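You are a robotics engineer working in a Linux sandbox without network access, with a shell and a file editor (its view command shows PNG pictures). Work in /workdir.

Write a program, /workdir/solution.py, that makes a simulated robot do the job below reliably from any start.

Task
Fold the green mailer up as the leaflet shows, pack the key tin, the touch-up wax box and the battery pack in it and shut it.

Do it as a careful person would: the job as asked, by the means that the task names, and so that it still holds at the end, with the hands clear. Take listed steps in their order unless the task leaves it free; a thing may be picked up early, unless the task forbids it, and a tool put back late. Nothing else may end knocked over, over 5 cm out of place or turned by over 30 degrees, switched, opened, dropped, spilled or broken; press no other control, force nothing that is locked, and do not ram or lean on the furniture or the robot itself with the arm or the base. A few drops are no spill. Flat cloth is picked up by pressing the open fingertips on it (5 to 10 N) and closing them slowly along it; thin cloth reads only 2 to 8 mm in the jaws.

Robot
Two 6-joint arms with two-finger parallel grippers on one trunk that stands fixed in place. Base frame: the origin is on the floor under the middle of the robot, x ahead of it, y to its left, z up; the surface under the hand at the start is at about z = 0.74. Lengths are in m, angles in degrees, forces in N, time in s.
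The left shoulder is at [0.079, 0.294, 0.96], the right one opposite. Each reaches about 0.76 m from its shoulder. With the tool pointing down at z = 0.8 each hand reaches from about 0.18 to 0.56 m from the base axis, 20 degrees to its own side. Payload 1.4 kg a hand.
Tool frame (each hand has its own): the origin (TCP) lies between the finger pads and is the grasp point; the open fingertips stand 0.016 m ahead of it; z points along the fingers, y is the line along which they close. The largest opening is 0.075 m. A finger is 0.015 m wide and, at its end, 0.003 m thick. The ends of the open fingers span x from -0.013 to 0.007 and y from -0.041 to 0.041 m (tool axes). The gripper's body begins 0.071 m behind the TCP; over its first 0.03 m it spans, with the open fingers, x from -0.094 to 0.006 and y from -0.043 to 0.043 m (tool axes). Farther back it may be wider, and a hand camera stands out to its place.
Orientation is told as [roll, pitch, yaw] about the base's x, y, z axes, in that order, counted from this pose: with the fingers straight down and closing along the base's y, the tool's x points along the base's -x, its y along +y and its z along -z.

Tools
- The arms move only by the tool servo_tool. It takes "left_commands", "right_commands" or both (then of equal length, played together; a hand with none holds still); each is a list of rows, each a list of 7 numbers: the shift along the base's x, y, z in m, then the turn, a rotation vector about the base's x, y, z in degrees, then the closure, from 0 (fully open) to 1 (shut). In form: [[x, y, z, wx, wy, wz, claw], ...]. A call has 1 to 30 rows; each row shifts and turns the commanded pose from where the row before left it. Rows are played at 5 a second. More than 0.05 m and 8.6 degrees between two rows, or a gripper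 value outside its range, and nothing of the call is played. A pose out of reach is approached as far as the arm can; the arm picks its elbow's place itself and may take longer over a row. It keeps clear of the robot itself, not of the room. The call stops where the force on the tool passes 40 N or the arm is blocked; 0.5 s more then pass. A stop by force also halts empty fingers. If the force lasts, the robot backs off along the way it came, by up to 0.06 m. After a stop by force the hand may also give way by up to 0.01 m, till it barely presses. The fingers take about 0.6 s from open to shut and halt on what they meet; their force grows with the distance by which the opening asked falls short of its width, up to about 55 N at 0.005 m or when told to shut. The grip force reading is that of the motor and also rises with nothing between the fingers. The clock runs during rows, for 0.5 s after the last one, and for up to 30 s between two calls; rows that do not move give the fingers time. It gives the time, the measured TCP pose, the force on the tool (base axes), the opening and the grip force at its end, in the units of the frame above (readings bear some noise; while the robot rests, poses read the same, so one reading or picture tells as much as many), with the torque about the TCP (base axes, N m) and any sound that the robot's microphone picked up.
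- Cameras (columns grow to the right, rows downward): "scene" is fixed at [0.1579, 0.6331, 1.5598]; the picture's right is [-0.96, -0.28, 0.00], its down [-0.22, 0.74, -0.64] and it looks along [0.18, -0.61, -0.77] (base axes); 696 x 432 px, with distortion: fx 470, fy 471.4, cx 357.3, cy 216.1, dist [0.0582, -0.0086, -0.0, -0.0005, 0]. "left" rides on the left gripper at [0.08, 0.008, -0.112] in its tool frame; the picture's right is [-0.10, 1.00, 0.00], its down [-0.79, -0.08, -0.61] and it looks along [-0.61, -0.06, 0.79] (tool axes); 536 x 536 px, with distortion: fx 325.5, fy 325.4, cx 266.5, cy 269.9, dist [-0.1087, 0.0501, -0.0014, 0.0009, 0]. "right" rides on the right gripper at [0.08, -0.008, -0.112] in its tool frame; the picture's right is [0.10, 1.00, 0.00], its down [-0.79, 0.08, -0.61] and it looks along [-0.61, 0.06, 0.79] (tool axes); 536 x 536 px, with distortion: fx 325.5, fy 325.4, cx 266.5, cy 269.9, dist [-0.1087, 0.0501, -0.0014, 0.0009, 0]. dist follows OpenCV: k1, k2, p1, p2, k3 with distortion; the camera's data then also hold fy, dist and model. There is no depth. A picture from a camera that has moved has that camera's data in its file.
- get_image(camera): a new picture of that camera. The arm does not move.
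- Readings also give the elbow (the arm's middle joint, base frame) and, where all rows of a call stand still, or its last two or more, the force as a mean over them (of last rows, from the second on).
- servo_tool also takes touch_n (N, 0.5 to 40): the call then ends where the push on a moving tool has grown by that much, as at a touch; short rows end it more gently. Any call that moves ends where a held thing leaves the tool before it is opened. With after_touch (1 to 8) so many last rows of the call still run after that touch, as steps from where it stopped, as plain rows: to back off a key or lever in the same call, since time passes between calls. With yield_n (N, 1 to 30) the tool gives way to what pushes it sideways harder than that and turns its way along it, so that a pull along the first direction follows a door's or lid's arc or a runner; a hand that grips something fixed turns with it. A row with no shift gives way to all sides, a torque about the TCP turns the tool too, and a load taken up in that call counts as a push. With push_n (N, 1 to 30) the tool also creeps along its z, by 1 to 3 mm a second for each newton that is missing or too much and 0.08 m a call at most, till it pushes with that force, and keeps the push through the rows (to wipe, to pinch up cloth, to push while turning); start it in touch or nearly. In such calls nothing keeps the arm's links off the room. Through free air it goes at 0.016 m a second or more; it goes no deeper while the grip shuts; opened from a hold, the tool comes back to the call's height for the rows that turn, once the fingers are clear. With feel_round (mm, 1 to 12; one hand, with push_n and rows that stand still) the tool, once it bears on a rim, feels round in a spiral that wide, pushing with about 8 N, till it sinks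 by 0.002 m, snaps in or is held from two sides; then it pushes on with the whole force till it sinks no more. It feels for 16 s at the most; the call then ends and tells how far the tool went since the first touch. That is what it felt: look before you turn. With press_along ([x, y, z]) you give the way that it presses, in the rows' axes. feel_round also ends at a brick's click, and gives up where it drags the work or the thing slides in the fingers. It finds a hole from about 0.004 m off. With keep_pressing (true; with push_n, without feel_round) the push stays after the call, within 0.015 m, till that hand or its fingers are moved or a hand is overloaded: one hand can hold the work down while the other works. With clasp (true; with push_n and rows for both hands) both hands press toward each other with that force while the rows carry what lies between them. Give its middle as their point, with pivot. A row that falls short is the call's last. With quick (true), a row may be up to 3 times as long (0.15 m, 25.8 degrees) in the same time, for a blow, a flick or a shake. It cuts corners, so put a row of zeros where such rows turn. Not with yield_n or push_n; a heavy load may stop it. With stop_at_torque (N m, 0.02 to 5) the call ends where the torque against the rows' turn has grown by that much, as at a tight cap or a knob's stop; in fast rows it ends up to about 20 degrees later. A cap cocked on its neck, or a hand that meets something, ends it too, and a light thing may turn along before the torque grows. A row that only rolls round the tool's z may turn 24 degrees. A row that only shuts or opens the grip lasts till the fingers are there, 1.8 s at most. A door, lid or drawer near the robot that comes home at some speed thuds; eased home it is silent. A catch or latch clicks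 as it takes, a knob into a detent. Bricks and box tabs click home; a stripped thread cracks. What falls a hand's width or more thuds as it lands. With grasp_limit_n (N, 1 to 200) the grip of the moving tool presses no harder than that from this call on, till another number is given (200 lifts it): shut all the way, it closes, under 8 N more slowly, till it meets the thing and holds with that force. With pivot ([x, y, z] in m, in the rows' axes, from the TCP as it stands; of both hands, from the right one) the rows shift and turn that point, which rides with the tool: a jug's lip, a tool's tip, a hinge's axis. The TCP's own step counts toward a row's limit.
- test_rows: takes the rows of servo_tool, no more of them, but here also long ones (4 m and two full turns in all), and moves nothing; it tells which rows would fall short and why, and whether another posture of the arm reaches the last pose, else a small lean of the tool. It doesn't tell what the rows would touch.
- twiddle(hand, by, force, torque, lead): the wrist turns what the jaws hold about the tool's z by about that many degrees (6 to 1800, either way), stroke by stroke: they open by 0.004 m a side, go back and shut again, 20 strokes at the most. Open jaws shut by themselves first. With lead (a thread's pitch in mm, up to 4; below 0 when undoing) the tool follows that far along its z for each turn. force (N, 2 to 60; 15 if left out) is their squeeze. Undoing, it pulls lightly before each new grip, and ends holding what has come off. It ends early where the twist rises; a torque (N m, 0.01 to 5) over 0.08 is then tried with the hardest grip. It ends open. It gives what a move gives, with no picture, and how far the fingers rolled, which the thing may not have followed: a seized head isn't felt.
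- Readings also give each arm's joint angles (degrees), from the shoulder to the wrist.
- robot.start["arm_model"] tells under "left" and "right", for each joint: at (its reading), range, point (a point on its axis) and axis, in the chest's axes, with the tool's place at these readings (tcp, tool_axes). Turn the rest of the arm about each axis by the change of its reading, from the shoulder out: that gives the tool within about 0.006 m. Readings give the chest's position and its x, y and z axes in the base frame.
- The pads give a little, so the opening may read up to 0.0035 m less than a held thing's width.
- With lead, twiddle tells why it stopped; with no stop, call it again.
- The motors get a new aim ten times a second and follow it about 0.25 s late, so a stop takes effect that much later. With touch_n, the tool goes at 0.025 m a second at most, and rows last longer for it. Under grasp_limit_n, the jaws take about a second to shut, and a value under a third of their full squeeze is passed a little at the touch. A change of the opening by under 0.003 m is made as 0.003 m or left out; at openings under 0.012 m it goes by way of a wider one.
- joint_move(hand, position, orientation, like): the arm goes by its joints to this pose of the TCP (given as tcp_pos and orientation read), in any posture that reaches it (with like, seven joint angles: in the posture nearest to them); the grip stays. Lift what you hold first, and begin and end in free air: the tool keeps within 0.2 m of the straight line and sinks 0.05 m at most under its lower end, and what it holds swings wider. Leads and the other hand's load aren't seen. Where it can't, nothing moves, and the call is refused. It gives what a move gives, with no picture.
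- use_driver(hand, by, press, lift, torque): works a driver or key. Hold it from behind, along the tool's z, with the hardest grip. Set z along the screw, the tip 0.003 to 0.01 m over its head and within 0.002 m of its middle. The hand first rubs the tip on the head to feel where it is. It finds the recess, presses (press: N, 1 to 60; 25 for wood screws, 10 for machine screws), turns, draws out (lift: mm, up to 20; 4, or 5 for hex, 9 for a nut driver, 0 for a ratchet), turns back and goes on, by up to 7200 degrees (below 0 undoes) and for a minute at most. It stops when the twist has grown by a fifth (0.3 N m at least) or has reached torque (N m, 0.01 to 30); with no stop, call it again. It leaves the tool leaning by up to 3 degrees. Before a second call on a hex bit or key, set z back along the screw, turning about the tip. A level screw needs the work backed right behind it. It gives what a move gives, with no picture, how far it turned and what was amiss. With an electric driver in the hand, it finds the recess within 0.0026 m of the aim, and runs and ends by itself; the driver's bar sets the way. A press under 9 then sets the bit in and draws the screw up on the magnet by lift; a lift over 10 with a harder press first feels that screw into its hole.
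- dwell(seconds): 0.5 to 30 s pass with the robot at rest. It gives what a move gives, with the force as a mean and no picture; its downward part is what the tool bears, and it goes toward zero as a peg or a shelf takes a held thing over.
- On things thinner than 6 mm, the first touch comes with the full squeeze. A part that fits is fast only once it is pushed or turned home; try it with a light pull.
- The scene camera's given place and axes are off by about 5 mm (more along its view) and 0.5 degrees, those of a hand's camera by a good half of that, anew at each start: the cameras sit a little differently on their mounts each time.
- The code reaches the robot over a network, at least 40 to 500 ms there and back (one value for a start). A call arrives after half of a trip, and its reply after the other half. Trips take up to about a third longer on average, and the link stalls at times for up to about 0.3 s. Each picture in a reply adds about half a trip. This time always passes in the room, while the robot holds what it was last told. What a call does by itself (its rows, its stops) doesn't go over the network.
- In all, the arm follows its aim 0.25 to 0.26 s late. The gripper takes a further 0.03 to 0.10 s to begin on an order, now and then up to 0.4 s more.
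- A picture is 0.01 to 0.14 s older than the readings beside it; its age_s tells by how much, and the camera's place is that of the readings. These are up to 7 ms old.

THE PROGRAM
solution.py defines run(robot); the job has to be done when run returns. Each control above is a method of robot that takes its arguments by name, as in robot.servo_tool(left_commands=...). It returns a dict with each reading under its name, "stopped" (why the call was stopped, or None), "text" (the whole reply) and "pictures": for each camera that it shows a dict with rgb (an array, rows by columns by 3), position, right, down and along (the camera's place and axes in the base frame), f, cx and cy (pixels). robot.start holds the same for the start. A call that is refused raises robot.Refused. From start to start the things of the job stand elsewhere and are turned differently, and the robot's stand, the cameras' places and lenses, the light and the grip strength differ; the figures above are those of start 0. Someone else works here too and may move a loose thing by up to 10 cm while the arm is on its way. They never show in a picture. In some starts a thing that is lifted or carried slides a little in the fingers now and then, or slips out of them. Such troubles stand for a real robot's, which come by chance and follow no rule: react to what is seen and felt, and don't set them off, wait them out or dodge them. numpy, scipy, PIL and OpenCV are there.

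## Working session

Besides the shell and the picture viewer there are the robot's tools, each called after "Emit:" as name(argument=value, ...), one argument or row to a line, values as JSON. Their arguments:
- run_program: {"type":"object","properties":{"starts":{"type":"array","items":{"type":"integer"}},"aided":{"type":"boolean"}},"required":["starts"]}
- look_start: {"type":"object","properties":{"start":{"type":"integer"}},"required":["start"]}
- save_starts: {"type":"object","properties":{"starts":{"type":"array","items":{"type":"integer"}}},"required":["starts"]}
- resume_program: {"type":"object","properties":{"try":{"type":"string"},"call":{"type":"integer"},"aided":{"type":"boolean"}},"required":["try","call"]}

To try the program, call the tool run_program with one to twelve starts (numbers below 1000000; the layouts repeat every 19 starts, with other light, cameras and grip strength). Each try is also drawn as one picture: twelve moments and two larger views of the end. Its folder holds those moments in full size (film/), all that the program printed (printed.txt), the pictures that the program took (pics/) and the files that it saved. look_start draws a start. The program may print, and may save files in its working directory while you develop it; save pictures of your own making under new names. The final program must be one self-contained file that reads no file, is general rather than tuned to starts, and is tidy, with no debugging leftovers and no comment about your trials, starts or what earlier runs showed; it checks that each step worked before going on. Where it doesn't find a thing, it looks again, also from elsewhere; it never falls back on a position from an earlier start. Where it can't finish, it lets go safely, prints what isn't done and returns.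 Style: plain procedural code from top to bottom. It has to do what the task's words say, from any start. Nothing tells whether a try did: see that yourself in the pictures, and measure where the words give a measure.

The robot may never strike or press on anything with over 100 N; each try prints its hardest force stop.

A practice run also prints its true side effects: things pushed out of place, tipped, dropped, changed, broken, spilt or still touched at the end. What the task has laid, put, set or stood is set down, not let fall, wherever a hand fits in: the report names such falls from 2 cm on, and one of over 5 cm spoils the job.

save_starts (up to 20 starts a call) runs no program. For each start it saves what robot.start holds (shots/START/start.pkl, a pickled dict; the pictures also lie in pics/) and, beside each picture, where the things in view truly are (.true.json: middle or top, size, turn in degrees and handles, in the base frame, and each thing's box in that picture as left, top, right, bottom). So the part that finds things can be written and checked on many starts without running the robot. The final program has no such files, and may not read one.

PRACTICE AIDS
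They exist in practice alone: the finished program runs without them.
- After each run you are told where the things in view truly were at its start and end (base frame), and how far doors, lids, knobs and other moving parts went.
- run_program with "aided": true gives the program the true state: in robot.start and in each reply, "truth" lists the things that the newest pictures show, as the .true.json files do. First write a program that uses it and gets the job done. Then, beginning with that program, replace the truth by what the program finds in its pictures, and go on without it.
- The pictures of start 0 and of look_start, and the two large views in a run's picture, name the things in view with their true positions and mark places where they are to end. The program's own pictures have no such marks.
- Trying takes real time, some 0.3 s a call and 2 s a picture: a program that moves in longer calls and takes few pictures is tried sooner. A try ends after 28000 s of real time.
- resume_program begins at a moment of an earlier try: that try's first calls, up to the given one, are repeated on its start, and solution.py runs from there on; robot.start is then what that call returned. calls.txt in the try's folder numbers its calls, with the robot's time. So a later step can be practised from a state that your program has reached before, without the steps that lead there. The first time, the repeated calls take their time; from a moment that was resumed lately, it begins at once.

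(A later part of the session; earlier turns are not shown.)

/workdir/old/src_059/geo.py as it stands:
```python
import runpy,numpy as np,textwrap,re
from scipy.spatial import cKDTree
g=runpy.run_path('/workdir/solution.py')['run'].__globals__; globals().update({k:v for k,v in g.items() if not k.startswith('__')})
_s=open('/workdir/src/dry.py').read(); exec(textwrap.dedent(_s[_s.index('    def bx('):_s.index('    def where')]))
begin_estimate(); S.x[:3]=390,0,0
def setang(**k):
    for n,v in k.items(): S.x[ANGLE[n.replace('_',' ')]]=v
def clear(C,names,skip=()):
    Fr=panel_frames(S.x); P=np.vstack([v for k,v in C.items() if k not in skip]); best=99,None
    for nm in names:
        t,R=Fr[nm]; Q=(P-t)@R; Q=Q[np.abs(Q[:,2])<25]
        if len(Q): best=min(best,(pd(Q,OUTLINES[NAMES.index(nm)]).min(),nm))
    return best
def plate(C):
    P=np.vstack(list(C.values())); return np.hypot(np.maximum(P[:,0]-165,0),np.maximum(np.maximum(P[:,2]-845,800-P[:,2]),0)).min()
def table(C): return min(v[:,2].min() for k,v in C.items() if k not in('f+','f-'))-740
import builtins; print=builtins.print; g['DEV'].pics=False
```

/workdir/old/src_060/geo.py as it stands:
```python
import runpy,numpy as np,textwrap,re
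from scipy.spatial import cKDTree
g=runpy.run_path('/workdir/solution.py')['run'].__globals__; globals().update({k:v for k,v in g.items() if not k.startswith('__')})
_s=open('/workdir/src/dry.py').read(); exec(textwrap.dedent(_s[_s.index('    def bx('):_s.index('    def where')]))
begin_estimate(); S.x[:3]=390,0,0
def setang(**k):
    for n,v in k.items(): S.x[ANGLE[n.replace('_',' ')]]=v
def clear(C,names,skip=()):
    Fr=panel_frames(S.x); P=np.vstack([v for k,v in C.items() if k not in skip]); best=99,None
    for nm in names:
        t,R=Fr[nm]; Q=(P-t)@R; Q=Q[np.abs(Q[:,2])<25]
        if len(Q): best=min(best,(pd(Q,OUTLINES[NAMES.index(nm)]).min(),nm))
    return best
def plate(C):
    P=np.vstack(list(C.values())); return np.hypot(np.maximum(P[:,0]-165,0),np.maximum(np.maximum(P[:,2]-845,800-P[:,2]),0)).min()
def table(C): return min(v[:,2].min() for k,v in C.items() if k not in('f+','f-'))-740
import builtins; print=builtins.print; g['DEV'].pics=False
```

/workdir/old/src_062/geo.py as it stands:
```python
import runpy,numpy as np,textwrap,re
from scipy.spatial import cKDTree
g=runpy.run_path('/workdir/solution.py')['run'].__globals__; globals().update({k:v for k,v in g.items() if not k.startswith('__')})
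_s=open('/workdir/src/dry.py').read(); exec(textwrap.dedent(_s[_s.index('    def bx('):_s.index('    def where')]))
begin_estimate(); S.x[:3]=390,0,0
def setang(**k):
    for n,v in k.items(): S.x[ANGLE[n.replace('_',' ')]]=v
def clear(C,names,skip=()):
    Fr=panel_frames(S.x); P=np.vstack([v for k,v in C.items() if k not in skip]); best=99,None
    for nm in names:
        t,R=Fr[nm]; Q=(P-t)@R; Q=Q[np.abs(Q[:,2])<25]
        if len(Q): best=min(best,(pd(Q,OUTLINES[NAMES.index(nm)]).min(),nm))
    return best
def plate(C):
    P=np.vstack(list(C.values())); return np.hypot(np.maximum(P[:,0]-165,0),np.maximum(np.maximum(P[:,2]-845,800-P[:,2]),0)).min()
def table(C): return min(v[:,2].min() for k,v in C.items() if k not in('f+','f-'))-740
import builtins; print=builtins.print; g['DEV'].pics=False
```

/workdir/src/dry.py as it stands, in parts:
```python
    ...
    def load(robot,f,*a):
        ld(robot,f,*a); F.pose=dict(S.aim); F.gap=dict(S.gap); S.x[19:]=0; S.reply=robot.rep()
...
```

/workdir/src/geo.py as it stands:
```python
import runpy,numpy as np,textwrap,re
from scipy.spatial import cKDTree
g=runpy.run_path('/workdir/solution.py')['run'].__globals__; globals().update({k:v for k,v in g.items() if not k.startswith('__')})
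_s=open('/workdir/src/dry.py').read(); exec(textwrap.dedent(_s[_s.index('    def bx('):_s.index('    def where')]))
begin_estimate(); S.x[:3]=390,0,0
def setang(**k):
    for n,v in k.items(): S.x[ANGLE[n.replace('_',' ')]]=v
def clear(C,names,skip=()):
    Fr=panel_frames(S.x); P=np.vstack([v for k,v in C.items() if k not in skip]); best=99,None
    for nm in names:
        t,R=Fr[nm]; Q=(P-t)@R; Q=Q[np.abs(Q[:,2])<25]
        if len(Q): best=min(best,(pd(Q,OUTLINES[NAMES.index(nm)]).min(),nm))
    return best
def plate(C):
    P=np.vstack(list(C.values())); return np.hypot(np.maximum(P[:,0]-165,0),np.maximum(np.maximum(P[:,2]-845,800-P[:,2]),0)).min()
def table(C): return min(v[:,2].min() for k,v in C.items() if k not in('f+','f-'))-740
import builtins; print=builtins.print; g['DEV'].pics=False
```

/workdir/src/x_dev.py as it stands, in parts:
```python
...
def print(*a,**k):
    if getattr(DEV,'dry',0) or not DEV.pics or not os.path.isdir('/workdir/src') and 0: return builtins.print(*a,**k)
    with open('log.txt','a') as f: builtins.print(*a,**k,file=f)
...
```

Emit:
resume_program(
  try="063_start16",
  call=444,
  aided=true,
)

```text
start 16: the program ran to its end; ended at 799 s after 85 calls; force stops 0; side effects: kit box lid is still touched; picture: runs/067_start16/film.png
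truly, at the start (base frame, m): green mailer middle [0.297, -0.061, 0.741], turned -105.0 degrees; key tin middle [0.462, 0.174, 0.748], turned 67.0 degrees; green mailer inside top [0.301, -0.062, 0.743], turned -105.0 degrees; touch-up wax box middle [0.586, -0.296, 0.748], turned 82.0 degrees; battery pack middle [0.458, -0.311, 0.749], turned -120.0 degrees; green mailer right back ear middle [0.351, -0.201, 0.741], turned to 0.0 degrees (shut 90.0, open 0.0); green mailer left outer wall middle [0.332, 0.065, 0.741], turned to -0.0 degrees (shut 90.0, open 0.0); green mailer left front ear middle [0.244, 0.08, 0.741], turned to -0.0 degrees (shut 90.0, open 0.0); green mailer right outer wall middle [0.263, -0.186, 0.741], turned to -0.0 degrees (shut 90.0, open 0.0); green mailer right wall top middle [0.253, -0.22, 0.741], turned to 0.0 degrees (shut 90.0, open 0.0); green mailer front wall middle [0.21, -0.037, 0.741], turned to 0.0 degrees (shut 90.0, open 0.0); green mailer left wall top middle [0.341, 0.098, 0.741], turned to 0.0 degrees (shut 90.0, open 0.0); green mailer right inner wall middle [0.244, -0.253, 0.741], turned to 0.0 degrees (shut 90.0, open 0.0); green mailer right lid wing middle [0.441, -0.215, 0.741], turned to 0.0 degrees (shut 90.0, open 0.0); green mailer left inner wall middle [0.35, 0.131, 0.741], turned to 0.0 degrees (shut 90.0, open 0.0); green mailer left back ear middle [0.415, 0.032, 0.741], turned to 0.0 degrees (shut 90.0, open 0.0)
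truly, at the end (base frame, m): green mailer middle [0.418, 0.06, 0.741], turned -93.0 degrees; green mailer tuck flap middle [0.362, 0.062, 0.787], turned to 94.3 degrees (shut 90.0, open 0.0); green mailer lid middle [0.419, 0.059, 0.81], turned to 84.6 degrees (shut 90.0, open 0.0); green mailer front wall middle [0.358, 0.062, 0.773], turned to 89.5 degrees (shut 90.0, open 0.0); green mailer right lid wing middle [0.413, -0.02, 0.788], turned to 107.9 degrees (shut 90.0, open 0.0); green mailer right wall top middle [0.413, -0.036, 0.805], turned to 83.0 degrees (shut 90.0, open 0.0); green mailer right inner wall middle [0.413, -0.032, 0.774], turned to 96.3 degrees (shut 90.0, open 0.0); green mailer right outer wall middle [0.413, -0.039, 0.773], turned to 89.6 degrees (shut 90.0, open 0.0); green mailer back wall middle [0.477, 0.057, 0.773], turned to 90.1 degrees (shut 90.0, open 0.0); green mailer left lid wing middle [0.421, 0.141, 0.787], turned to 102.8 degrees (shut 90.0, open 0.0); green mailer left wall top middle [0.422, 0.155, 0.805], turned to 77.8 degrees (shut 90.0, open 0.0); green mailer left inner wall middle [0.422, 0.151, 0.775], turned to 101.4 degrees (shut 90.0, open 0.0); green mailer left outer wall middle [0.423, 0.158, 0.773], turned to 89.7 degrees (shut 90.0, open 0.0); hammer arrester middle [0.32, 0.522, 0.779], turned -90.0 degrees; hammer arrester middle [0.32, 0.464, 0.779], turned -90.0 degrees; pressure gauge middle [0.253, 0.445, 0.762], turned -90.0 degrees
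truly, parts that move: green mailer right back ear turns from 90 (shut) to 0 (open) degrees: 0 at the start, 0 to 89.5 on the way, 89.5 at the end; green mailer left outer wall turns from 90 (shut) to 0 (open) degrees: -0 at the start, -0 to 89.7 on the way, 89.7 at the end; green mailer left front ear turns from 90 (shut) to 0 (open) degrees: -0 at the start, -0 to 89.5 on the way, 89.5 at the end; green mailer right outer wall turns from 90 (shut) to 0 (open) degrees: -0 at the start, -0 to 89.6 on the way, 89.6 at the end; green mailer right wall top turns from 90 (shut) to 0 (open) degrees: 0 at the start, 0 to 84 on the way, 83 at the end; green mailer front wall turns from 90 (shut) to 0 (open) degrees: 0 at the start, 0 to 89.5 on the way, 89.5 at the end; green mailer left wall top turns from 90 (shut) to 0 (open) degrees: 0 at the start, 0 to 79 on the way, 77.8 at the end; green mailer right inner wall turns from 90 (shut) to 0 (open) degrees: 0 at the start, 0 to 96.3 on the way, 96.3 at the end
```

```bash
cd /workdir; cut -c1-170 runs/067_start16/log.txt
```

```text
 #1 l t699 40/52 d[2 2 0] box[410  24  -3] T[417 15 -4] Lfe=85/90 Ltop=93/79 Linn=93/100 Rtop=95/84
   l t706 aim[-59.3  42.   43.4] at[-54.5  38.5  43.8] F[ 3. -1.  3.] gap2.6
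 #2 lr t711 268/328 d[-8 -2  1] box[387  10   0] T[393 0 -2] Lfe=85/90 Ltop=93/79 Linn=93/100 Rfe=85/90 Rtop=95/84 Rinn=91/95
== DONE squaring the box up t 710.9 call 457
 #3 l t716 96/119 d[ 0  2 -3] box[387   9   0] T[393 0 -2] Ltop=93/79 Rfe=85/90 Rtop=95/84 Rinn=91/95
   l t718 aim[ 65.9 -20.8 173.1] at[ 63.4 -23.9 170.9] F[ 9. -1. -0.] gap74.6
  TRUE  back=90 Lwin=103 Ltop=79 Rbe=90 Rfe=90 Rinn=95 Rwin=99 Rout=90 Rtop=84 flap=58 x=393 yaw=-2
   l t720 aim[ 45.9 -16.6 160.8] at[ 45.1 -20.8 162.7] F[-6.  2. -0.] gap74.9
  TRUE  lid=6 flap=61
   l t721 aim[ 36.3 -12.2 152.4] at[ 34.2 -18.  155.4] F[ 2. -2.  2.] gap74.9
  TRUE  front=89 lid=11 flap=74
   l t723 aim[ 31.   -6.2 142.8] at[ 26.8 -14.4 148.3] F[ 0. -2.  2.] gap71.0
  TRUE  lid=14 flap=90 y=2
   l t724 aim[ 29.5  -0.5 134.7] at[ 25.   -9.9 142.1] F[-5. -1.  2.] gap62.4
  TRUE  Linn=100 lid=11 flap=107 y=4
   l t726 aim[ 30.1   5.5 125.9] at[ 22.2  -5.9 138.3] F[ 5. -0.  7.] gap55.2
  TRUE  flap=115 y=8
   l t730 aim[ 30.1   8.3 119.9] at[ 13.4  -5.5 135. ] F[-5. -0. 11.] gap49.2
  TRUE  lid=22 yaw=-4
   l t732 aim[ 11.1   6.6 115.4] at[ -1.8  -5.  123.1] F[ 1. -1.  9.] gap49.2
  TRUE  lid=36
   l t733 aim[ -5.6   4.6 106.8] at[ -4.9  -3.  109.2] F[ 3. -3.  4.] gap49.2
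  TRUE  lid=49 x=402 y=10
 #4 r t733 123/153 d[ -7 -13   0] box[398  19  -2] T[402 10 -3] flap=116 Ltop=93/79 Linn=93/100 Rfe=84/90 Rtop=95/84 Rinn=91/96
   l t736 aim[-16.5   3.7  94.6] at[-11.6  -2.6  94.1] F[ 1. -3.  2.] gap49.0
  TRUE  lid=59 x=415 y=20
   l t738 aim[-21.5   3.6  86.1] at[-14.9  -3.   85.6] F[ 4. -4.  1.] gap48.7
  TRUE  Lout=90 lid=65
   l t740 aim[-23.4   3.9  79.1] at[-19.1   0.3  82.7] F[-1. -0. -2.] gap48.0
  TRUE  lid=70 flap=103 x=423 y=24
   l t743 aim[-70.5  11.4  67.4] at[-50.6   1.9  76.2] F[-2.  2.  7.] gap74.9
  TRUE  lid=81 flap=98 x=413
   l t744 aim[-73.8  15.1  58.6] at[-51.2   1.7  74.2] F[-5.  7. 23.] gap74.4
  TRUE  
   l t745 aim[-71.   15.5  51.9] at[-41.4  -5.5  71.3] F[ 0.  3. 16.] gap74.6
  TRUE  x=415
   l t747 aim[-67.7  15.5  46.6] at[-35.9  -8.5  69.2] F[-0.  1. 16.] gap74.9
  TRUE  
   l t748 aim[-78.8  25.1  38.4] at[-36.5  -7.6  65.9] F[ 2. -1. 16.] gap74.9
  TRUE  
  TRUE  
 #5 lrlr t755 531/717 d[-12 -15   1] box[409  31  -3] T[415 23 -4] lid=81 flap=90/97 Lfe=85/90 Ltop=94/79 Linn=93/101 Rtop=96/84 Rinn=91/96
== DONE lid t 755.2 call 523
  TRUE  
  TRUE  Lfe=90 lid=83 Rwin=102 flap=96 x=418 y=60
  TRUE  lid=85 Rwin=108
```

```bash
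cd /workdir; cat > dev/items.py <<'E'
import sys,pickle,glob,numpy as np
for run in sys.argv[1:]:
    last={}; print(run)
    for f in sorted(glob.glob(f'/workdir/runs/{run}/o*.pkl')):
        P=pickle.load(open(f,'rb')); T=P[-1]; m=T.get('green mailer')
        if not m: continue
        a=np.radians(m['yaw']+90); R=np.array([[np.cos(a),np.sin(a)],[-np.sin(a),np.cos(a)]]); out=''
        for n in ('key tin','battery pack','touch-up wax box'):
            if n in T:
                d=R@(np.array(T[n]['centre'][:2])-m['centre'][:2])*1000
                if abs(d[0])<60 and abs(d[1])<95:
                    v=np.r_[d,T[n]['centre'][2]*1000-740,(T[n]['yaw']-m['yaw'])%180-90]
                    if n not in last or np.abs(v-last[n]).max()>2: out+=f' {n[:3]} {np.round(v).astype(int)}'; last[n]=v
        if out: print('  ',f[-7:-4],out)
E
python3 dev/items.py 062_start{0,1,2,3,13,14,16} 067_start16; grep -h "win=" runs/062_start{0,13,14,16}/log.txt | grep "^ #" | tail -30 | sed -E 's/ (L|R)(top|inn|fe|be|out)=[0-9\/]+//g' | cut -c1-130; for s in 0 13 14 16; do grep -B3 "DONE packing" runs/062_start$s/log.txt | grep " aim" ; done
```

```text
062_start0
   050  key [-19  44  96  -1]
   051  key [ 4 48 11  0] tou [-19 -52  96   1]
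   052  bat [-17  -4  97   1] tou [  4 -56  11   0]
   053  bat [ 6 -5 12  0]
   055  bat [ 8 -6 12 -1]
   057  tou [  5 -59  11   1]
   058  key [ 0 46 11  0] bat [ 6 -6 12  0] tou [  3 -60  11   1]
   062  key [-8 43 11  4] bat [ 3 -8 12  2] tou [  0 -62  11   4]
062_start1
062_start2
062_start3
062_start13
   055  key [-20  44  97   0]
   056  key [ 4 47 11  1] tou [-20 -53  96   1]
   057  bat [-19  -6  98   2] tou [  3 -54  11   1]
   058  bat [ 4 -6 12  1]
   060  key [ 7 47 11  0] bat [ 7 -6 12  1]
   063  key [ 4 48 11  1] bat [ 5 -6 12  1] tou [  1 -57  11   0]
   067  key [-4 45 11  5] bat [ 2 -9 12  2] tou [ -3 -60  11   3]
062_start14
   051  key [-23  45 100  -1]
   052  key [ 3 50 11 -1] tou [-24 -50  97   1]
   053  bat [-18  -5  99   1] tou [  1 -53  11   2]
   054  bat [ 5 -4 12  0]
   056  key [ 7 49 11 -2] bat [ 9 -6 12 -2] tou [  3 -55  11   1]
   058  key [ 3 48 11  0] bat [ 6 -7 12  0] tou [  3 -56  11   4]
   059  key [ 1 48 11  0] tou [  1 -58  11   3]
   061  bat [ 4 -8 12  0]
   063  key [-8 47 11  5] bat [ 2 -9 12  2] tou [ -3 -59  11   6]
062_start16
   048  key [-22  40  97   1]
   049  key [-2 46 11  1] tou [-17 -52  97   2]
   050  bat [-18  -5  99   2] tou [  3 -55  11   1]
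   051  bat [ 5 -7 12  1]
   053  key [ 0 46 11  0]
   055  key [-4 43 11  3] bat [ 6 -8 12  4]
   056  tou [  1 -59  11   2]
   058  key [-8 41 11  5] bat [ 3 -9 12  4]
   060  key [-12  38  11   8] bat [ 0 -9 12  4] tou [ -5 -59  11   2]
067_start16
   001  key [-5 42 11  3] bat [ 3 -7 12  1] tou [  2 -60  11   3]
   005  key [-9 44 11  3] bat [-1 -7 12  1] tou [ -2 -62  11   3]
 #26 l t262 96/105 d[ 5 -1  0] box[389  56  -1] T[396 53 -2] Rwin=2
 #61 r t759 70/108 d[4 9 1] box[395   0   0] T[404 1 0] lid=3/0 Lwin=95/169
 #62 lr t780 284/383 d[ -2 -21   0] box[359  15 -20] T[369 11 -21] Lwin=103 Rwin=2
 #64 lr t795 279/367 d[-6 -4  1] box[362  14 -22] T[372 11 -22] lid=3/-0 Lwin=103 Rwin=3
 #28 l t181 97/110 d[ 1  7 -1] box[409  46  -4] T[418 35 -5] back=47/49 Rwin=3
 #66 r t672 65/98 d[1 9 0] box[391   0  -1] T[399 -6 -2] Lwin=95/168
 #67 lr t691 306/408 d[  4 -23   0] box[351  17 -22] T[361 6 -23] Lwin=103 Rwin=2
 #69 lr t705 312/389 d[-4 -4  1] box[352  16 -24] T[362 7 -25] Lwin=102 Rwin=1
 #25 l t211 84/112 d[-3  4  0] box[404  47  -5] T[405 54 -4] back=47/50 Rwin=4/2
 #62 r t768 60/92 d[-1  8  1] box[396   1  -1] T[401 12 0] flap=148/98 Lwin=95/168
 #63 lr t790 120/360 FAIL d[0 0 0] box[396   1  -1] T[364 21 -24] flap=148/98 Lwin=95/103 Rwin=95/1
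 #64 slr t802 254/293 d[ 2 -4  1] box[360  13 -25] T[364 21 -24] flap=98 Lwin=131/103 Rwin=1
 #65 lr t807 310/403 d[-1 -3  1] box[361  16 -25] T[364 21 -24] Lwin=103 Rwin=1
 #67 lr t824 324/421 d[-6 -9  0] box[366  17 -27] T[369 25 -26] Lwin=102 Rwin=1
 #25 l t201 86/94 d[ 8 -5 -1] box[388  30   1] T[393 24 0] Rwin=6
 #59 r t675 66/93 d[0 6 1] box[402   7   0] T[404 -3 -1] Lwin=95/172
 #60 lr t699 351/408 d[ 1 -2  1] box[403  10   1] T[407 3 0] Lwin=102 Rwin=98
   l t622 aim[ 2.  48.  10.2] at[ 0.1 47.8 13.9] F[-4.  2. 10.] gap41.4
   r t648 aim[  2.  -52.    9.5] at[  3.3 -53.4  14.4] F[-2. -2.  7.] gap30.9
   r t672 aim[ 2.  -4.   7.3] at[ 3.2 -4.8 13.4] F[-5. -5.  9.] gap29.1
   l t543 aim[ 2.  48.  10.2] at[-0.3 46.7 11.6] F[-2.  2.  7.] gap41.4
   r t558 aim[ 217.4 -274.6    6.5] at[ 218.  -274.6   10.4] F[8. 2. 1.] gap31.0
   r t568 aim[  2.  -52.    9.5] at[  0.9 -52.7  15.9] F[ 1.  3. 10.] gap31.0
   r t593 aim[ 2.  -4.   7.3] at[ 1.4 -5.  11.7] F[-4. -4.  5.] gap29.3
   l t591 aim[ 2.  48.  10.2] at[ 1.  49.  15.3] F[-1. -0.  2.] gap41.3
   r t639 aim[   5.8 -236.7    6.5] at[   8.8 -235.4    7.5] F[2. 0. 3.] gap31.3
   r t649 aim[  2.  -52.    9.5] at[  3.  -52.6  13.2] F[1. 3. 8.] gap31.3
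   r t680 aim[ 2.  -4.   7.3] at[ 3.6 -3.8 10. ] F[2. 4. 6.] gap29.4
   l t523 aim[ 2.  48.  10.2] at[-2.  46.4 10.9] F[-3.  3.  3.] gap41.3
   r t574 aim[  2.  -52.    9.5] at[  4.4 -52.9  13.3] F[-0.  0.  3.] gap31.2
   r t598 aim[ 2.  -4.   7.3] at[ 6.8 -5.5 11.7] F[-0. -1.  4.] gap29.3
```

```bash
cd /workdir; grep -n -A60 "DONE bending the left" runs/062_start4/log.txt | sed -E 's/ (L|R)(top)=[0-9\/]+//g' | cut -c1-150; sed -n 1,60p dev/rp.py
```

```text
69:== DONE bending the left side's end up t 162.9 call 112
70-   l t176 aim[ -9.2 173.3  91.1] at[-13.1 173.7  87.3] F[-2. -1. -2.] gap3.0
71-  TRUE  front=3 Linn=50 Lout=6 Rinn=26 x=348 y=12 yaw=-5 tilt=15
72-   r t184 aim[128. -68. 140.] at[127.3 -68.  137.1] F[ 6. -1. -4.] gap0.0
73-  TRUE  back=4 Linn=54 Lout=14 lid=3 Rwin=2 x=343 y=17 yaw=-10 tilt=21
74-  TRUE  back=2 Linn=27 Lout=5 x=339 y=11 tilt=24
75-   l t193 aim[-116.2   46.9   -9. ] at[-95.2  34.6   2.8] F[-3.  0. 26.] gap0.0
76-  TRUE  back=11 front=26 lid=6 Rwin=8 x=350 yaw=-8 tilt=26
77-   r t198 aim[-34.4 -68.  235.1] at[-31.  -68.  234.3] F[ 7. -1. -1.] gap0.0
78-  TRUE  back=72 front=24 Lbe=-5 lid=9 Rwin=1 tilt=24
79-  TRUE  back=40 front=13 lid=2 y=13 tilt=3
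80-   l t207 aim[-57.   71.7 -21.5] at[-22.4  52.1  -1.9] F[-6.  0. 26.] gap0.0
81-  108 r t211 aim[ 18.5 -59.2 117.1] at[ 22.7 -59.  117.2] F[ 2. -0. -2.] gap0.0
82-  TRUE  back=81 lid=7 tilt=0
83- #25 l t215 4/91 FAIL d[0 0 0] box[398  26   2] T[349 14 -9] front=36/13 back=51/38 Lout=0/5 Linn=32/27 Rwin=10/1
84-   l t230 aim[ 21.8 194.1  -4.5] at[ 19.7 169.1  17.7] F[-0.  1. 25.] gap3.3
85-  TRUE  back=45 Lbe=-1 Linn=61 Lout=-0 Ltop=-2 lid=2 x=362 y=7 yaw=-4 tilt=2
86-  -173 r t237 aim[ -1.9 -86.2  -4.4] at[  8.  -89.9   1. ] F[  2. -10.  10.] gap0.0
87-  TRUE  back=92 Rwin=-2 x=353 y=12 yaw=-7 tilt=0
88-  -172 r t238 aim[ -5.9 -93.1 -11. ] at[  7.8 -91.1  -0.4] F[  0. -11.  14.] gap0.0
89-  TRUE  
90- #26 lr t254 331/448 d[22 12  0] box[369  11  -1] T[368 6 -2] front=13 back=45 Lbe=-2/1 Rbe=-2/1
91-   l t270 aim[ 22.2 194.1  -3.5] at[ 21.9 190.2   0.9] F[ 2. -0.  9.] gap0.0
92-  TRUE  back=42 Lbe=1 Linn=4 Ltop=-5 lid=0 Rwin=1 y=-35 yaw=0
93-  -175 r t278 aim[  0.1 -87.   -3.8] at[-16.6 -98.4  -0. ] F[ -5. -14.  16.] gap0.0
94-  TRUE  back=79 Linn=1 Lout=2 Ltop=-1 lid=-2 Rwin=20 x=293 y=-5 yaw=-15 tilt=2
95-  -174 r t279 aim[ -3.2 -94.   -9.7] at[-16.9 -99.2  -1.1] F[ -4. -14.  19.] gap0.0
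96-  TRUE  
97- #27 lr t295 4/291 FAIL d[0 0 0] box[369  11  -1] T[284 -9 -17] front=13 back=80/42 lid=4/-4 Lbe=-12/1 Linn=32/12 Rbe=-12/1 Rwin=3/8
98- #28 s t302 261/357 d[ 4 -3  2] box[284  -4 -17] T[284 -9 -17] front=11 back=41 Rbe=-8/1 Rwin=3/8
99- #29 lr t306 317/404 d[-1  1 -1] box[284  -4 -17] T[284 -9 -17] front=11 back=41 Lbe=-1/1 Ltop=-3/-1 Linn=23/12 Rbe=0 Rwin=6/8
100-   l t322 aim[ 25.5 193.   -2.2] at[ 24.1 188.6   1.6] F[ 1. -0.  6.] gap0.0
101-  TRUE  back=42 Linn=12 Lout=0 lid=-4 Rwin=7 x=282 y=9 yaw=-13 tilt=0
102- !! 328.5 None {'right hand out of reach, approached as far as the arm can': "row 27 (row 27: the arm would meet the robot's body; short by 0.011 
103-  142 r t328 aim[  2.3 -72.5  51.2] at[  2.3 -72.5  51.2] F[ 2. -1. -2.] gap0.0
104-  TRUE  back=83 Rwin=9 x=244 y=38 yaw=-28
105- !! 329.3 None {'right hand out of reach, approached as far as the arm can': "row 1 (row 1: the arm would meet the robot's body; short by 0.01 m a
106-raising the back wall: a hand was stopped on its way
107- #30 lr t337 33/409 FAIL d[0 0 0] box[284  -4 -17] T[245 104 -27] front=11 back=41 Lout=-1/3-1
108- #31 s t344 236/339 d[-25  -9  -4] box[245 108 -27] T[245 104 -27] front=11 back=39 Lout=-0/3-1 Linn=30/13 Rinn=26/22
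109- #32 lr t349 285/345 d[1 1 0] box[244 108 -27] T[245 104 -27] front=12 back=39 Ltop=-2/-1 Linn=22/13
110-Not done: raising the back wall, and what comes after it.
"""replay helpers"""
import sys; sys.path.insert(0,'/workdir/src')
from geo import *
import pickle,glob
def restore(run,k):
    run=sorted(glob.glob(f"/workdir/runs/{run}*"))[0]
    x0,c0,seen,reply,sh,unsure,truth=pickle.load(open(f'{run}/o{k:03d}.pkl','rb'))
    S.reply=reply; shots=[]
    for name,lens,q,gap in sh:
        S.x,S.cov,S.seen_at=x0.copy(),c0.copy(),dict(seen)
        s=g['_make']({'pictures':{name:lens}},name); s.q,s.gap=q,gap; S.x,S.cov,S.seen_at=x0.copy(),c0.copy(),dict(seen); s.clear=clear_view(s); shots.append(s)
    T={TN[n[13:]]:t['now'] for n,t in truth.items() if n[13:] in TN and 'now' in t}; m=truth.get('green mailer')
    return shots,unsure,T,(np.array([m['centre'][0]*1000,m['centre'][1]*1000,m['yaw']+90]) if m else None)
def report(tag,q,T,m,lim=3.5):
    print(tag,f'q{q:.2f} {S.found.sum():.0f}/{S.shown.sum():.0f}',np.round(S.x[:3]-m).astype(int) if m is not None else '',' '.join(f'{short(n)}={angle(n):.0f}/{v:.0f}' for n,v in T.items() if abs(angle(n)-v)>lim))
def show(shots,f='/workdir/v/a.png',scale=1.5):
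    ims=[overlay(s,scale) for s in shots]; H=max(i.shape[0] for i in ims)
    cv2.imwrite(f,np.hstack([np.pad(i,((0,H-i.shape[0]),(0,0),(0,0))) for i in ims])[...,::-1])
```

```bash
cd /workdir; ls runs/062_start4/pics | head -70 | tr '\n' ' '; sed -n 108,125p runs/062_start4/calls.txt; cat runs/062_start4/pics/$(ls runs/062_start4/pics | grep scene.json | sed -n 5p) | head -40; for s in 0 1 2 3 5 9 13 14 16; do grep -A5 "DONE bending the left" runs/062_start$s/log.txt | grep TRUE | tr '\n' ' '; echo; done
```

```text
000_left.json 000_left.png 000_right.json 000_right.png 000_scene.json 000_scene.png 002_scene.json 002_scene.png 004_left.json 004_left.png 007_left.json 007_left.png 009_left.json 009_left.png 011_left.json 011_left.png 014_left.json 014_left.png 016_left.json 016_left.png 020_right.json 020_right.png 022_right.json 022_right.png 025_right.json 025_right.png 027_right.json 027_right.png 029_right.json 029_right.png 032_right.json 032_right.png 035_scene.json 035_scene.png 037_left.json 037_left.png 047_left.json 047_left.png 050_right.json 050_right.png 052_right.json 052_right.png 054_right.json 054_right.png 056_right.json 056_right.png 059_right.json 059_right.png 064_right.json 064_right.png 067_right.json 067_right.png 077_right.json 077_right.png 079_scene.json 079_scene.png 081_left.json 081_left.png 085_right.json 085_right.png 093_left.json 093_left.png 094_right.json 094_right.png 096_scene.json 096_scene.png 100_left.json 100_left.png 104_right.json 104_right.png 108 158.9 s servo_tool
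109 160.7 s servo_tool
110 162.9 s servo_tool
111 163.0 s get_image
112 163.1 s get_image
113 165.6 s servo_tool
114 166.7 s servo_tool
115 168.1 s servo_tool
116 173.7 s servo_tool
117 176.4 s servo_tool
118 176.5 s get_image
119 179.7 s servo_tool
120 184.1 s servo_tool
121 184.2 s get_image
122 187.4 s servo_tool
123 187.4 s get_image
124 190.5 s servo_tool
125 193.1 s servo_tool
{"position": [0.1645, -0.1441, 1.7712], "right": [0.5345, -0.8452, 0.0], "down": [-0.8225, -0.5202, -0.23], "along": [0.1944, 0.1229, -0.9732], "f": 433.9, "cx": 357.3, "cy": 216.1, "fy": 435.2, "dist": [0.0582, -0.0086, -0.0, -0.0005, 0], "model": "radial", "age_s": 0.111}  TRUE  front=2 Linn=55 Lout=4 Ltop=6 Rinn=28 Rtop=1 x=376 y=46 tilt=25   TRUE  Linn=60 Lout=9 Ltop=8 Rwin=4 y=53 yaw=-3   TRUE  Linn=33 Lout=0 Ltop=1 Rwin=2 x=374 
  TRUE  Linn=53 Lout=3 Rinn=30 Rtop=1 x=401 y=7 tilt=24   TRUE  Lfe=2 Linn=57 Lout=8 Ltop=11 Rwin=3 y=18 yaw=-4 tilt=26   TRUE  Linn=29 Lout=0 Ltop=3 Rwin=2 x=396 
  TRUE  Linn=58 Lout=-2 Ltop=8 Rinn=25 Rtop=1 x=379 y=22 yaw=4 tilt=29   TRUE  Lfe=2 Lout=4 Rwin=2 x=374 yaw=0   TRUE  Linn=31 Lout=0 Ltop=2 x=370 y=27 yaw=-5 tilt=26 
  TRUE  Linn=57 Ltop=8 Rinn=28 Rtop=1 x=373 y=19 yaw=4 tilt=28   TRUE  Lfe=3 Lout=4 Rwin=3 x=368 y=21 yaw=0   TRUE  Linn=30 Lout=0 Ltop=1 x=362 y=25 yaw=-5 tilt=25 
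  TRUE  Linn=56 Ltop=7 Rinn=28 Rtop=1 x=375 tilt=28   TRUE  Lout=6 Rwin=3 x=371 y=16 yaw=-2   TRUE  Linn=31 Lout=0 Ltop=1 x=365 y=19 yaw=-6 tilt=25 
  TRUE  Linn=56 Lout=2 Rinn=28 Rtop=1 x=369 y=15 yaw=0 tilt=27   TRUE  Linn=58 Lout=8 Ltop=7 Rwin=4 x=373 y=24 yaw=-2   TRUE  Lfe=3 Linn=33 Lout=0 Ltop=1 Rwin=2 x=369 yaw=-4 tilt=25 
  TRUE  Linn=57 Rinn=25 Rtop=2 x=412 y=37 yaw=1 tilt=31   TRUE  Lout=3 Rwin=2 x=407 yaw=-1   TRUE  Linn=30 Lout=0 Ltop=2 x=401 y=34 yaw=-6 tilt=26 
  TRUE  Linn=57 Rinn=30 Rtop=1 x=395 y=55 tilt=30   TRUE  Lout=4 Ltop=8 Rwin=2 x=392 yaw=1   TRUE  Linn=32 Lout=0 Ltop=2 x=387 yaw=-6 tilt=26 
  TRUE  Linn=56 Ltop=7 Rinn=27 Rtop=0 x=371 y=5 yaw=-1 tilt=26   TRUE  Linn=58 Lout=8 Rwin=3 x=376 y=15 yaw=-3   TRUE  Lfe=3 Linn=33 Lout=0 Ltop=2 Rwin=1 x=371 yaw=-6 tilt=24 
```

```bash
cd /workdir/src; cp -r /workdir/src /workdir/old/src_067; grep -n "2 + i\|3:19\|61\b\|19 +\|25 +\|31 +\|37 +\|43 +\|49 +\|55 +\|19:" *.py ../dev/*.py | cut -c1-170
```

```text
b_model.py:30:                ("outer", "base", [(-59.5, 98.3), (-59.5, 161.4), (59.5, 161.4), (59.5, 98.3)]),
b_model.py:31:                ("top", h + " outer", [(-56, 161.4), (-55.6, 168.2), (55.6, 168.2), (56, 161.4)]),
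b_model.py:81:ANGLE = {name: 2 + i for i, name in enumerate(NAMES) if i}
b_model.py:82:OFFSET = {"left": 19 + np.arange(6), "right": 25 + np.arange(6)}
b_model.py:83:SAG = {"left": 31 + np.arange(6), "right": 37 + np.arange(6)}
b_model.py:84:MOUNT = {"left": 43 + np.arange(6), "right": 49 + np.arange(6), "scene": 55 + np.arange(6)}
b_model.py:89:    spread = np.full(61, 0.15)
b_model.py:96:    S.x, S.cov = np.zeros(61), np.diag(spread ** 2)
c_vision.py:101:    folded = np.r_[True, x[3:19] > 40]
c_vision.py:199:        x[3:19] = np.minimum(x[3:19], 122)
c_vision.py:219:    unsure = [i for i in range(1, len(NAMES)) if S.cov[2 + i, 2 + i] > 3 ** 2]
dry.py:93:        S.cov=np.eye(61)*.1
dry.py:103:        ld(robot,f,*a); F.pose=dict(S.aim); F.gap=dict(S.gap); S.x[19:]=0; S.reply=robot.rep()
e_find.py:36:    unsure = [i for i in range(1, len(NAMES)) if S.cov[2 + i, 2 + i] > 20 ** 2]
f_fold.py:353:        p, axes = pose(start, 0, slope, 75, 19 + 7 * s)
f_fold.py:356:        glide(h, [pose(start, 0, slope, 75, 19 + 7 * s), pose(start, 0, slope, 46, 18 + 5 * s)], 14)
f_fold.py:402:        (112, 86, 40, 60), (85, 98, 40, 75), (61, 99, 39, 75), (55, 84, 31, 62), (53, 66, 16, 54), (53, 58, 8, 50))], 8)
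../dev/f_fold_pinchlift.py:139:    turned = {a: at(hinge + ry(-a) @ (grip - hinge), ry(-a) @ R) for a in range(6, 61, 6)}
../dev/fit0.py:4:HALF=np.array([(-121,9),(-121,122),(-108,150),(-62,150),(-62,98),(-59,98),(-59,161),(-53,168),(-53,230),(53,230),(53,168),(59,161),(59,98),(62,98),(62,15
../dev/flat.py:2:HALF=np.array([(-121.8,9),(-121.8,95),(-120,96),(-117.8,124),(-104,150),(-66,150),(-63,147),(-63,98),(-59.5,98),(-59.5,161),(-56,161.3),(-55.6,168),(-52.
../dev/geo.py:17:        D['outer'+n]=('base',(0,98.3*s),(s,0),f([(-59.5,98.3),(-59.5,161.4),(59.5,161.4),(59.5,98.3)]))
../dev/geo.py:18:        D['top'+n]=('outer'+n,(0,161.4*s),(s,0),f([(-56,161.4),(-55.6,168.2),(55.6,168.2),(56,161.4)]))
```

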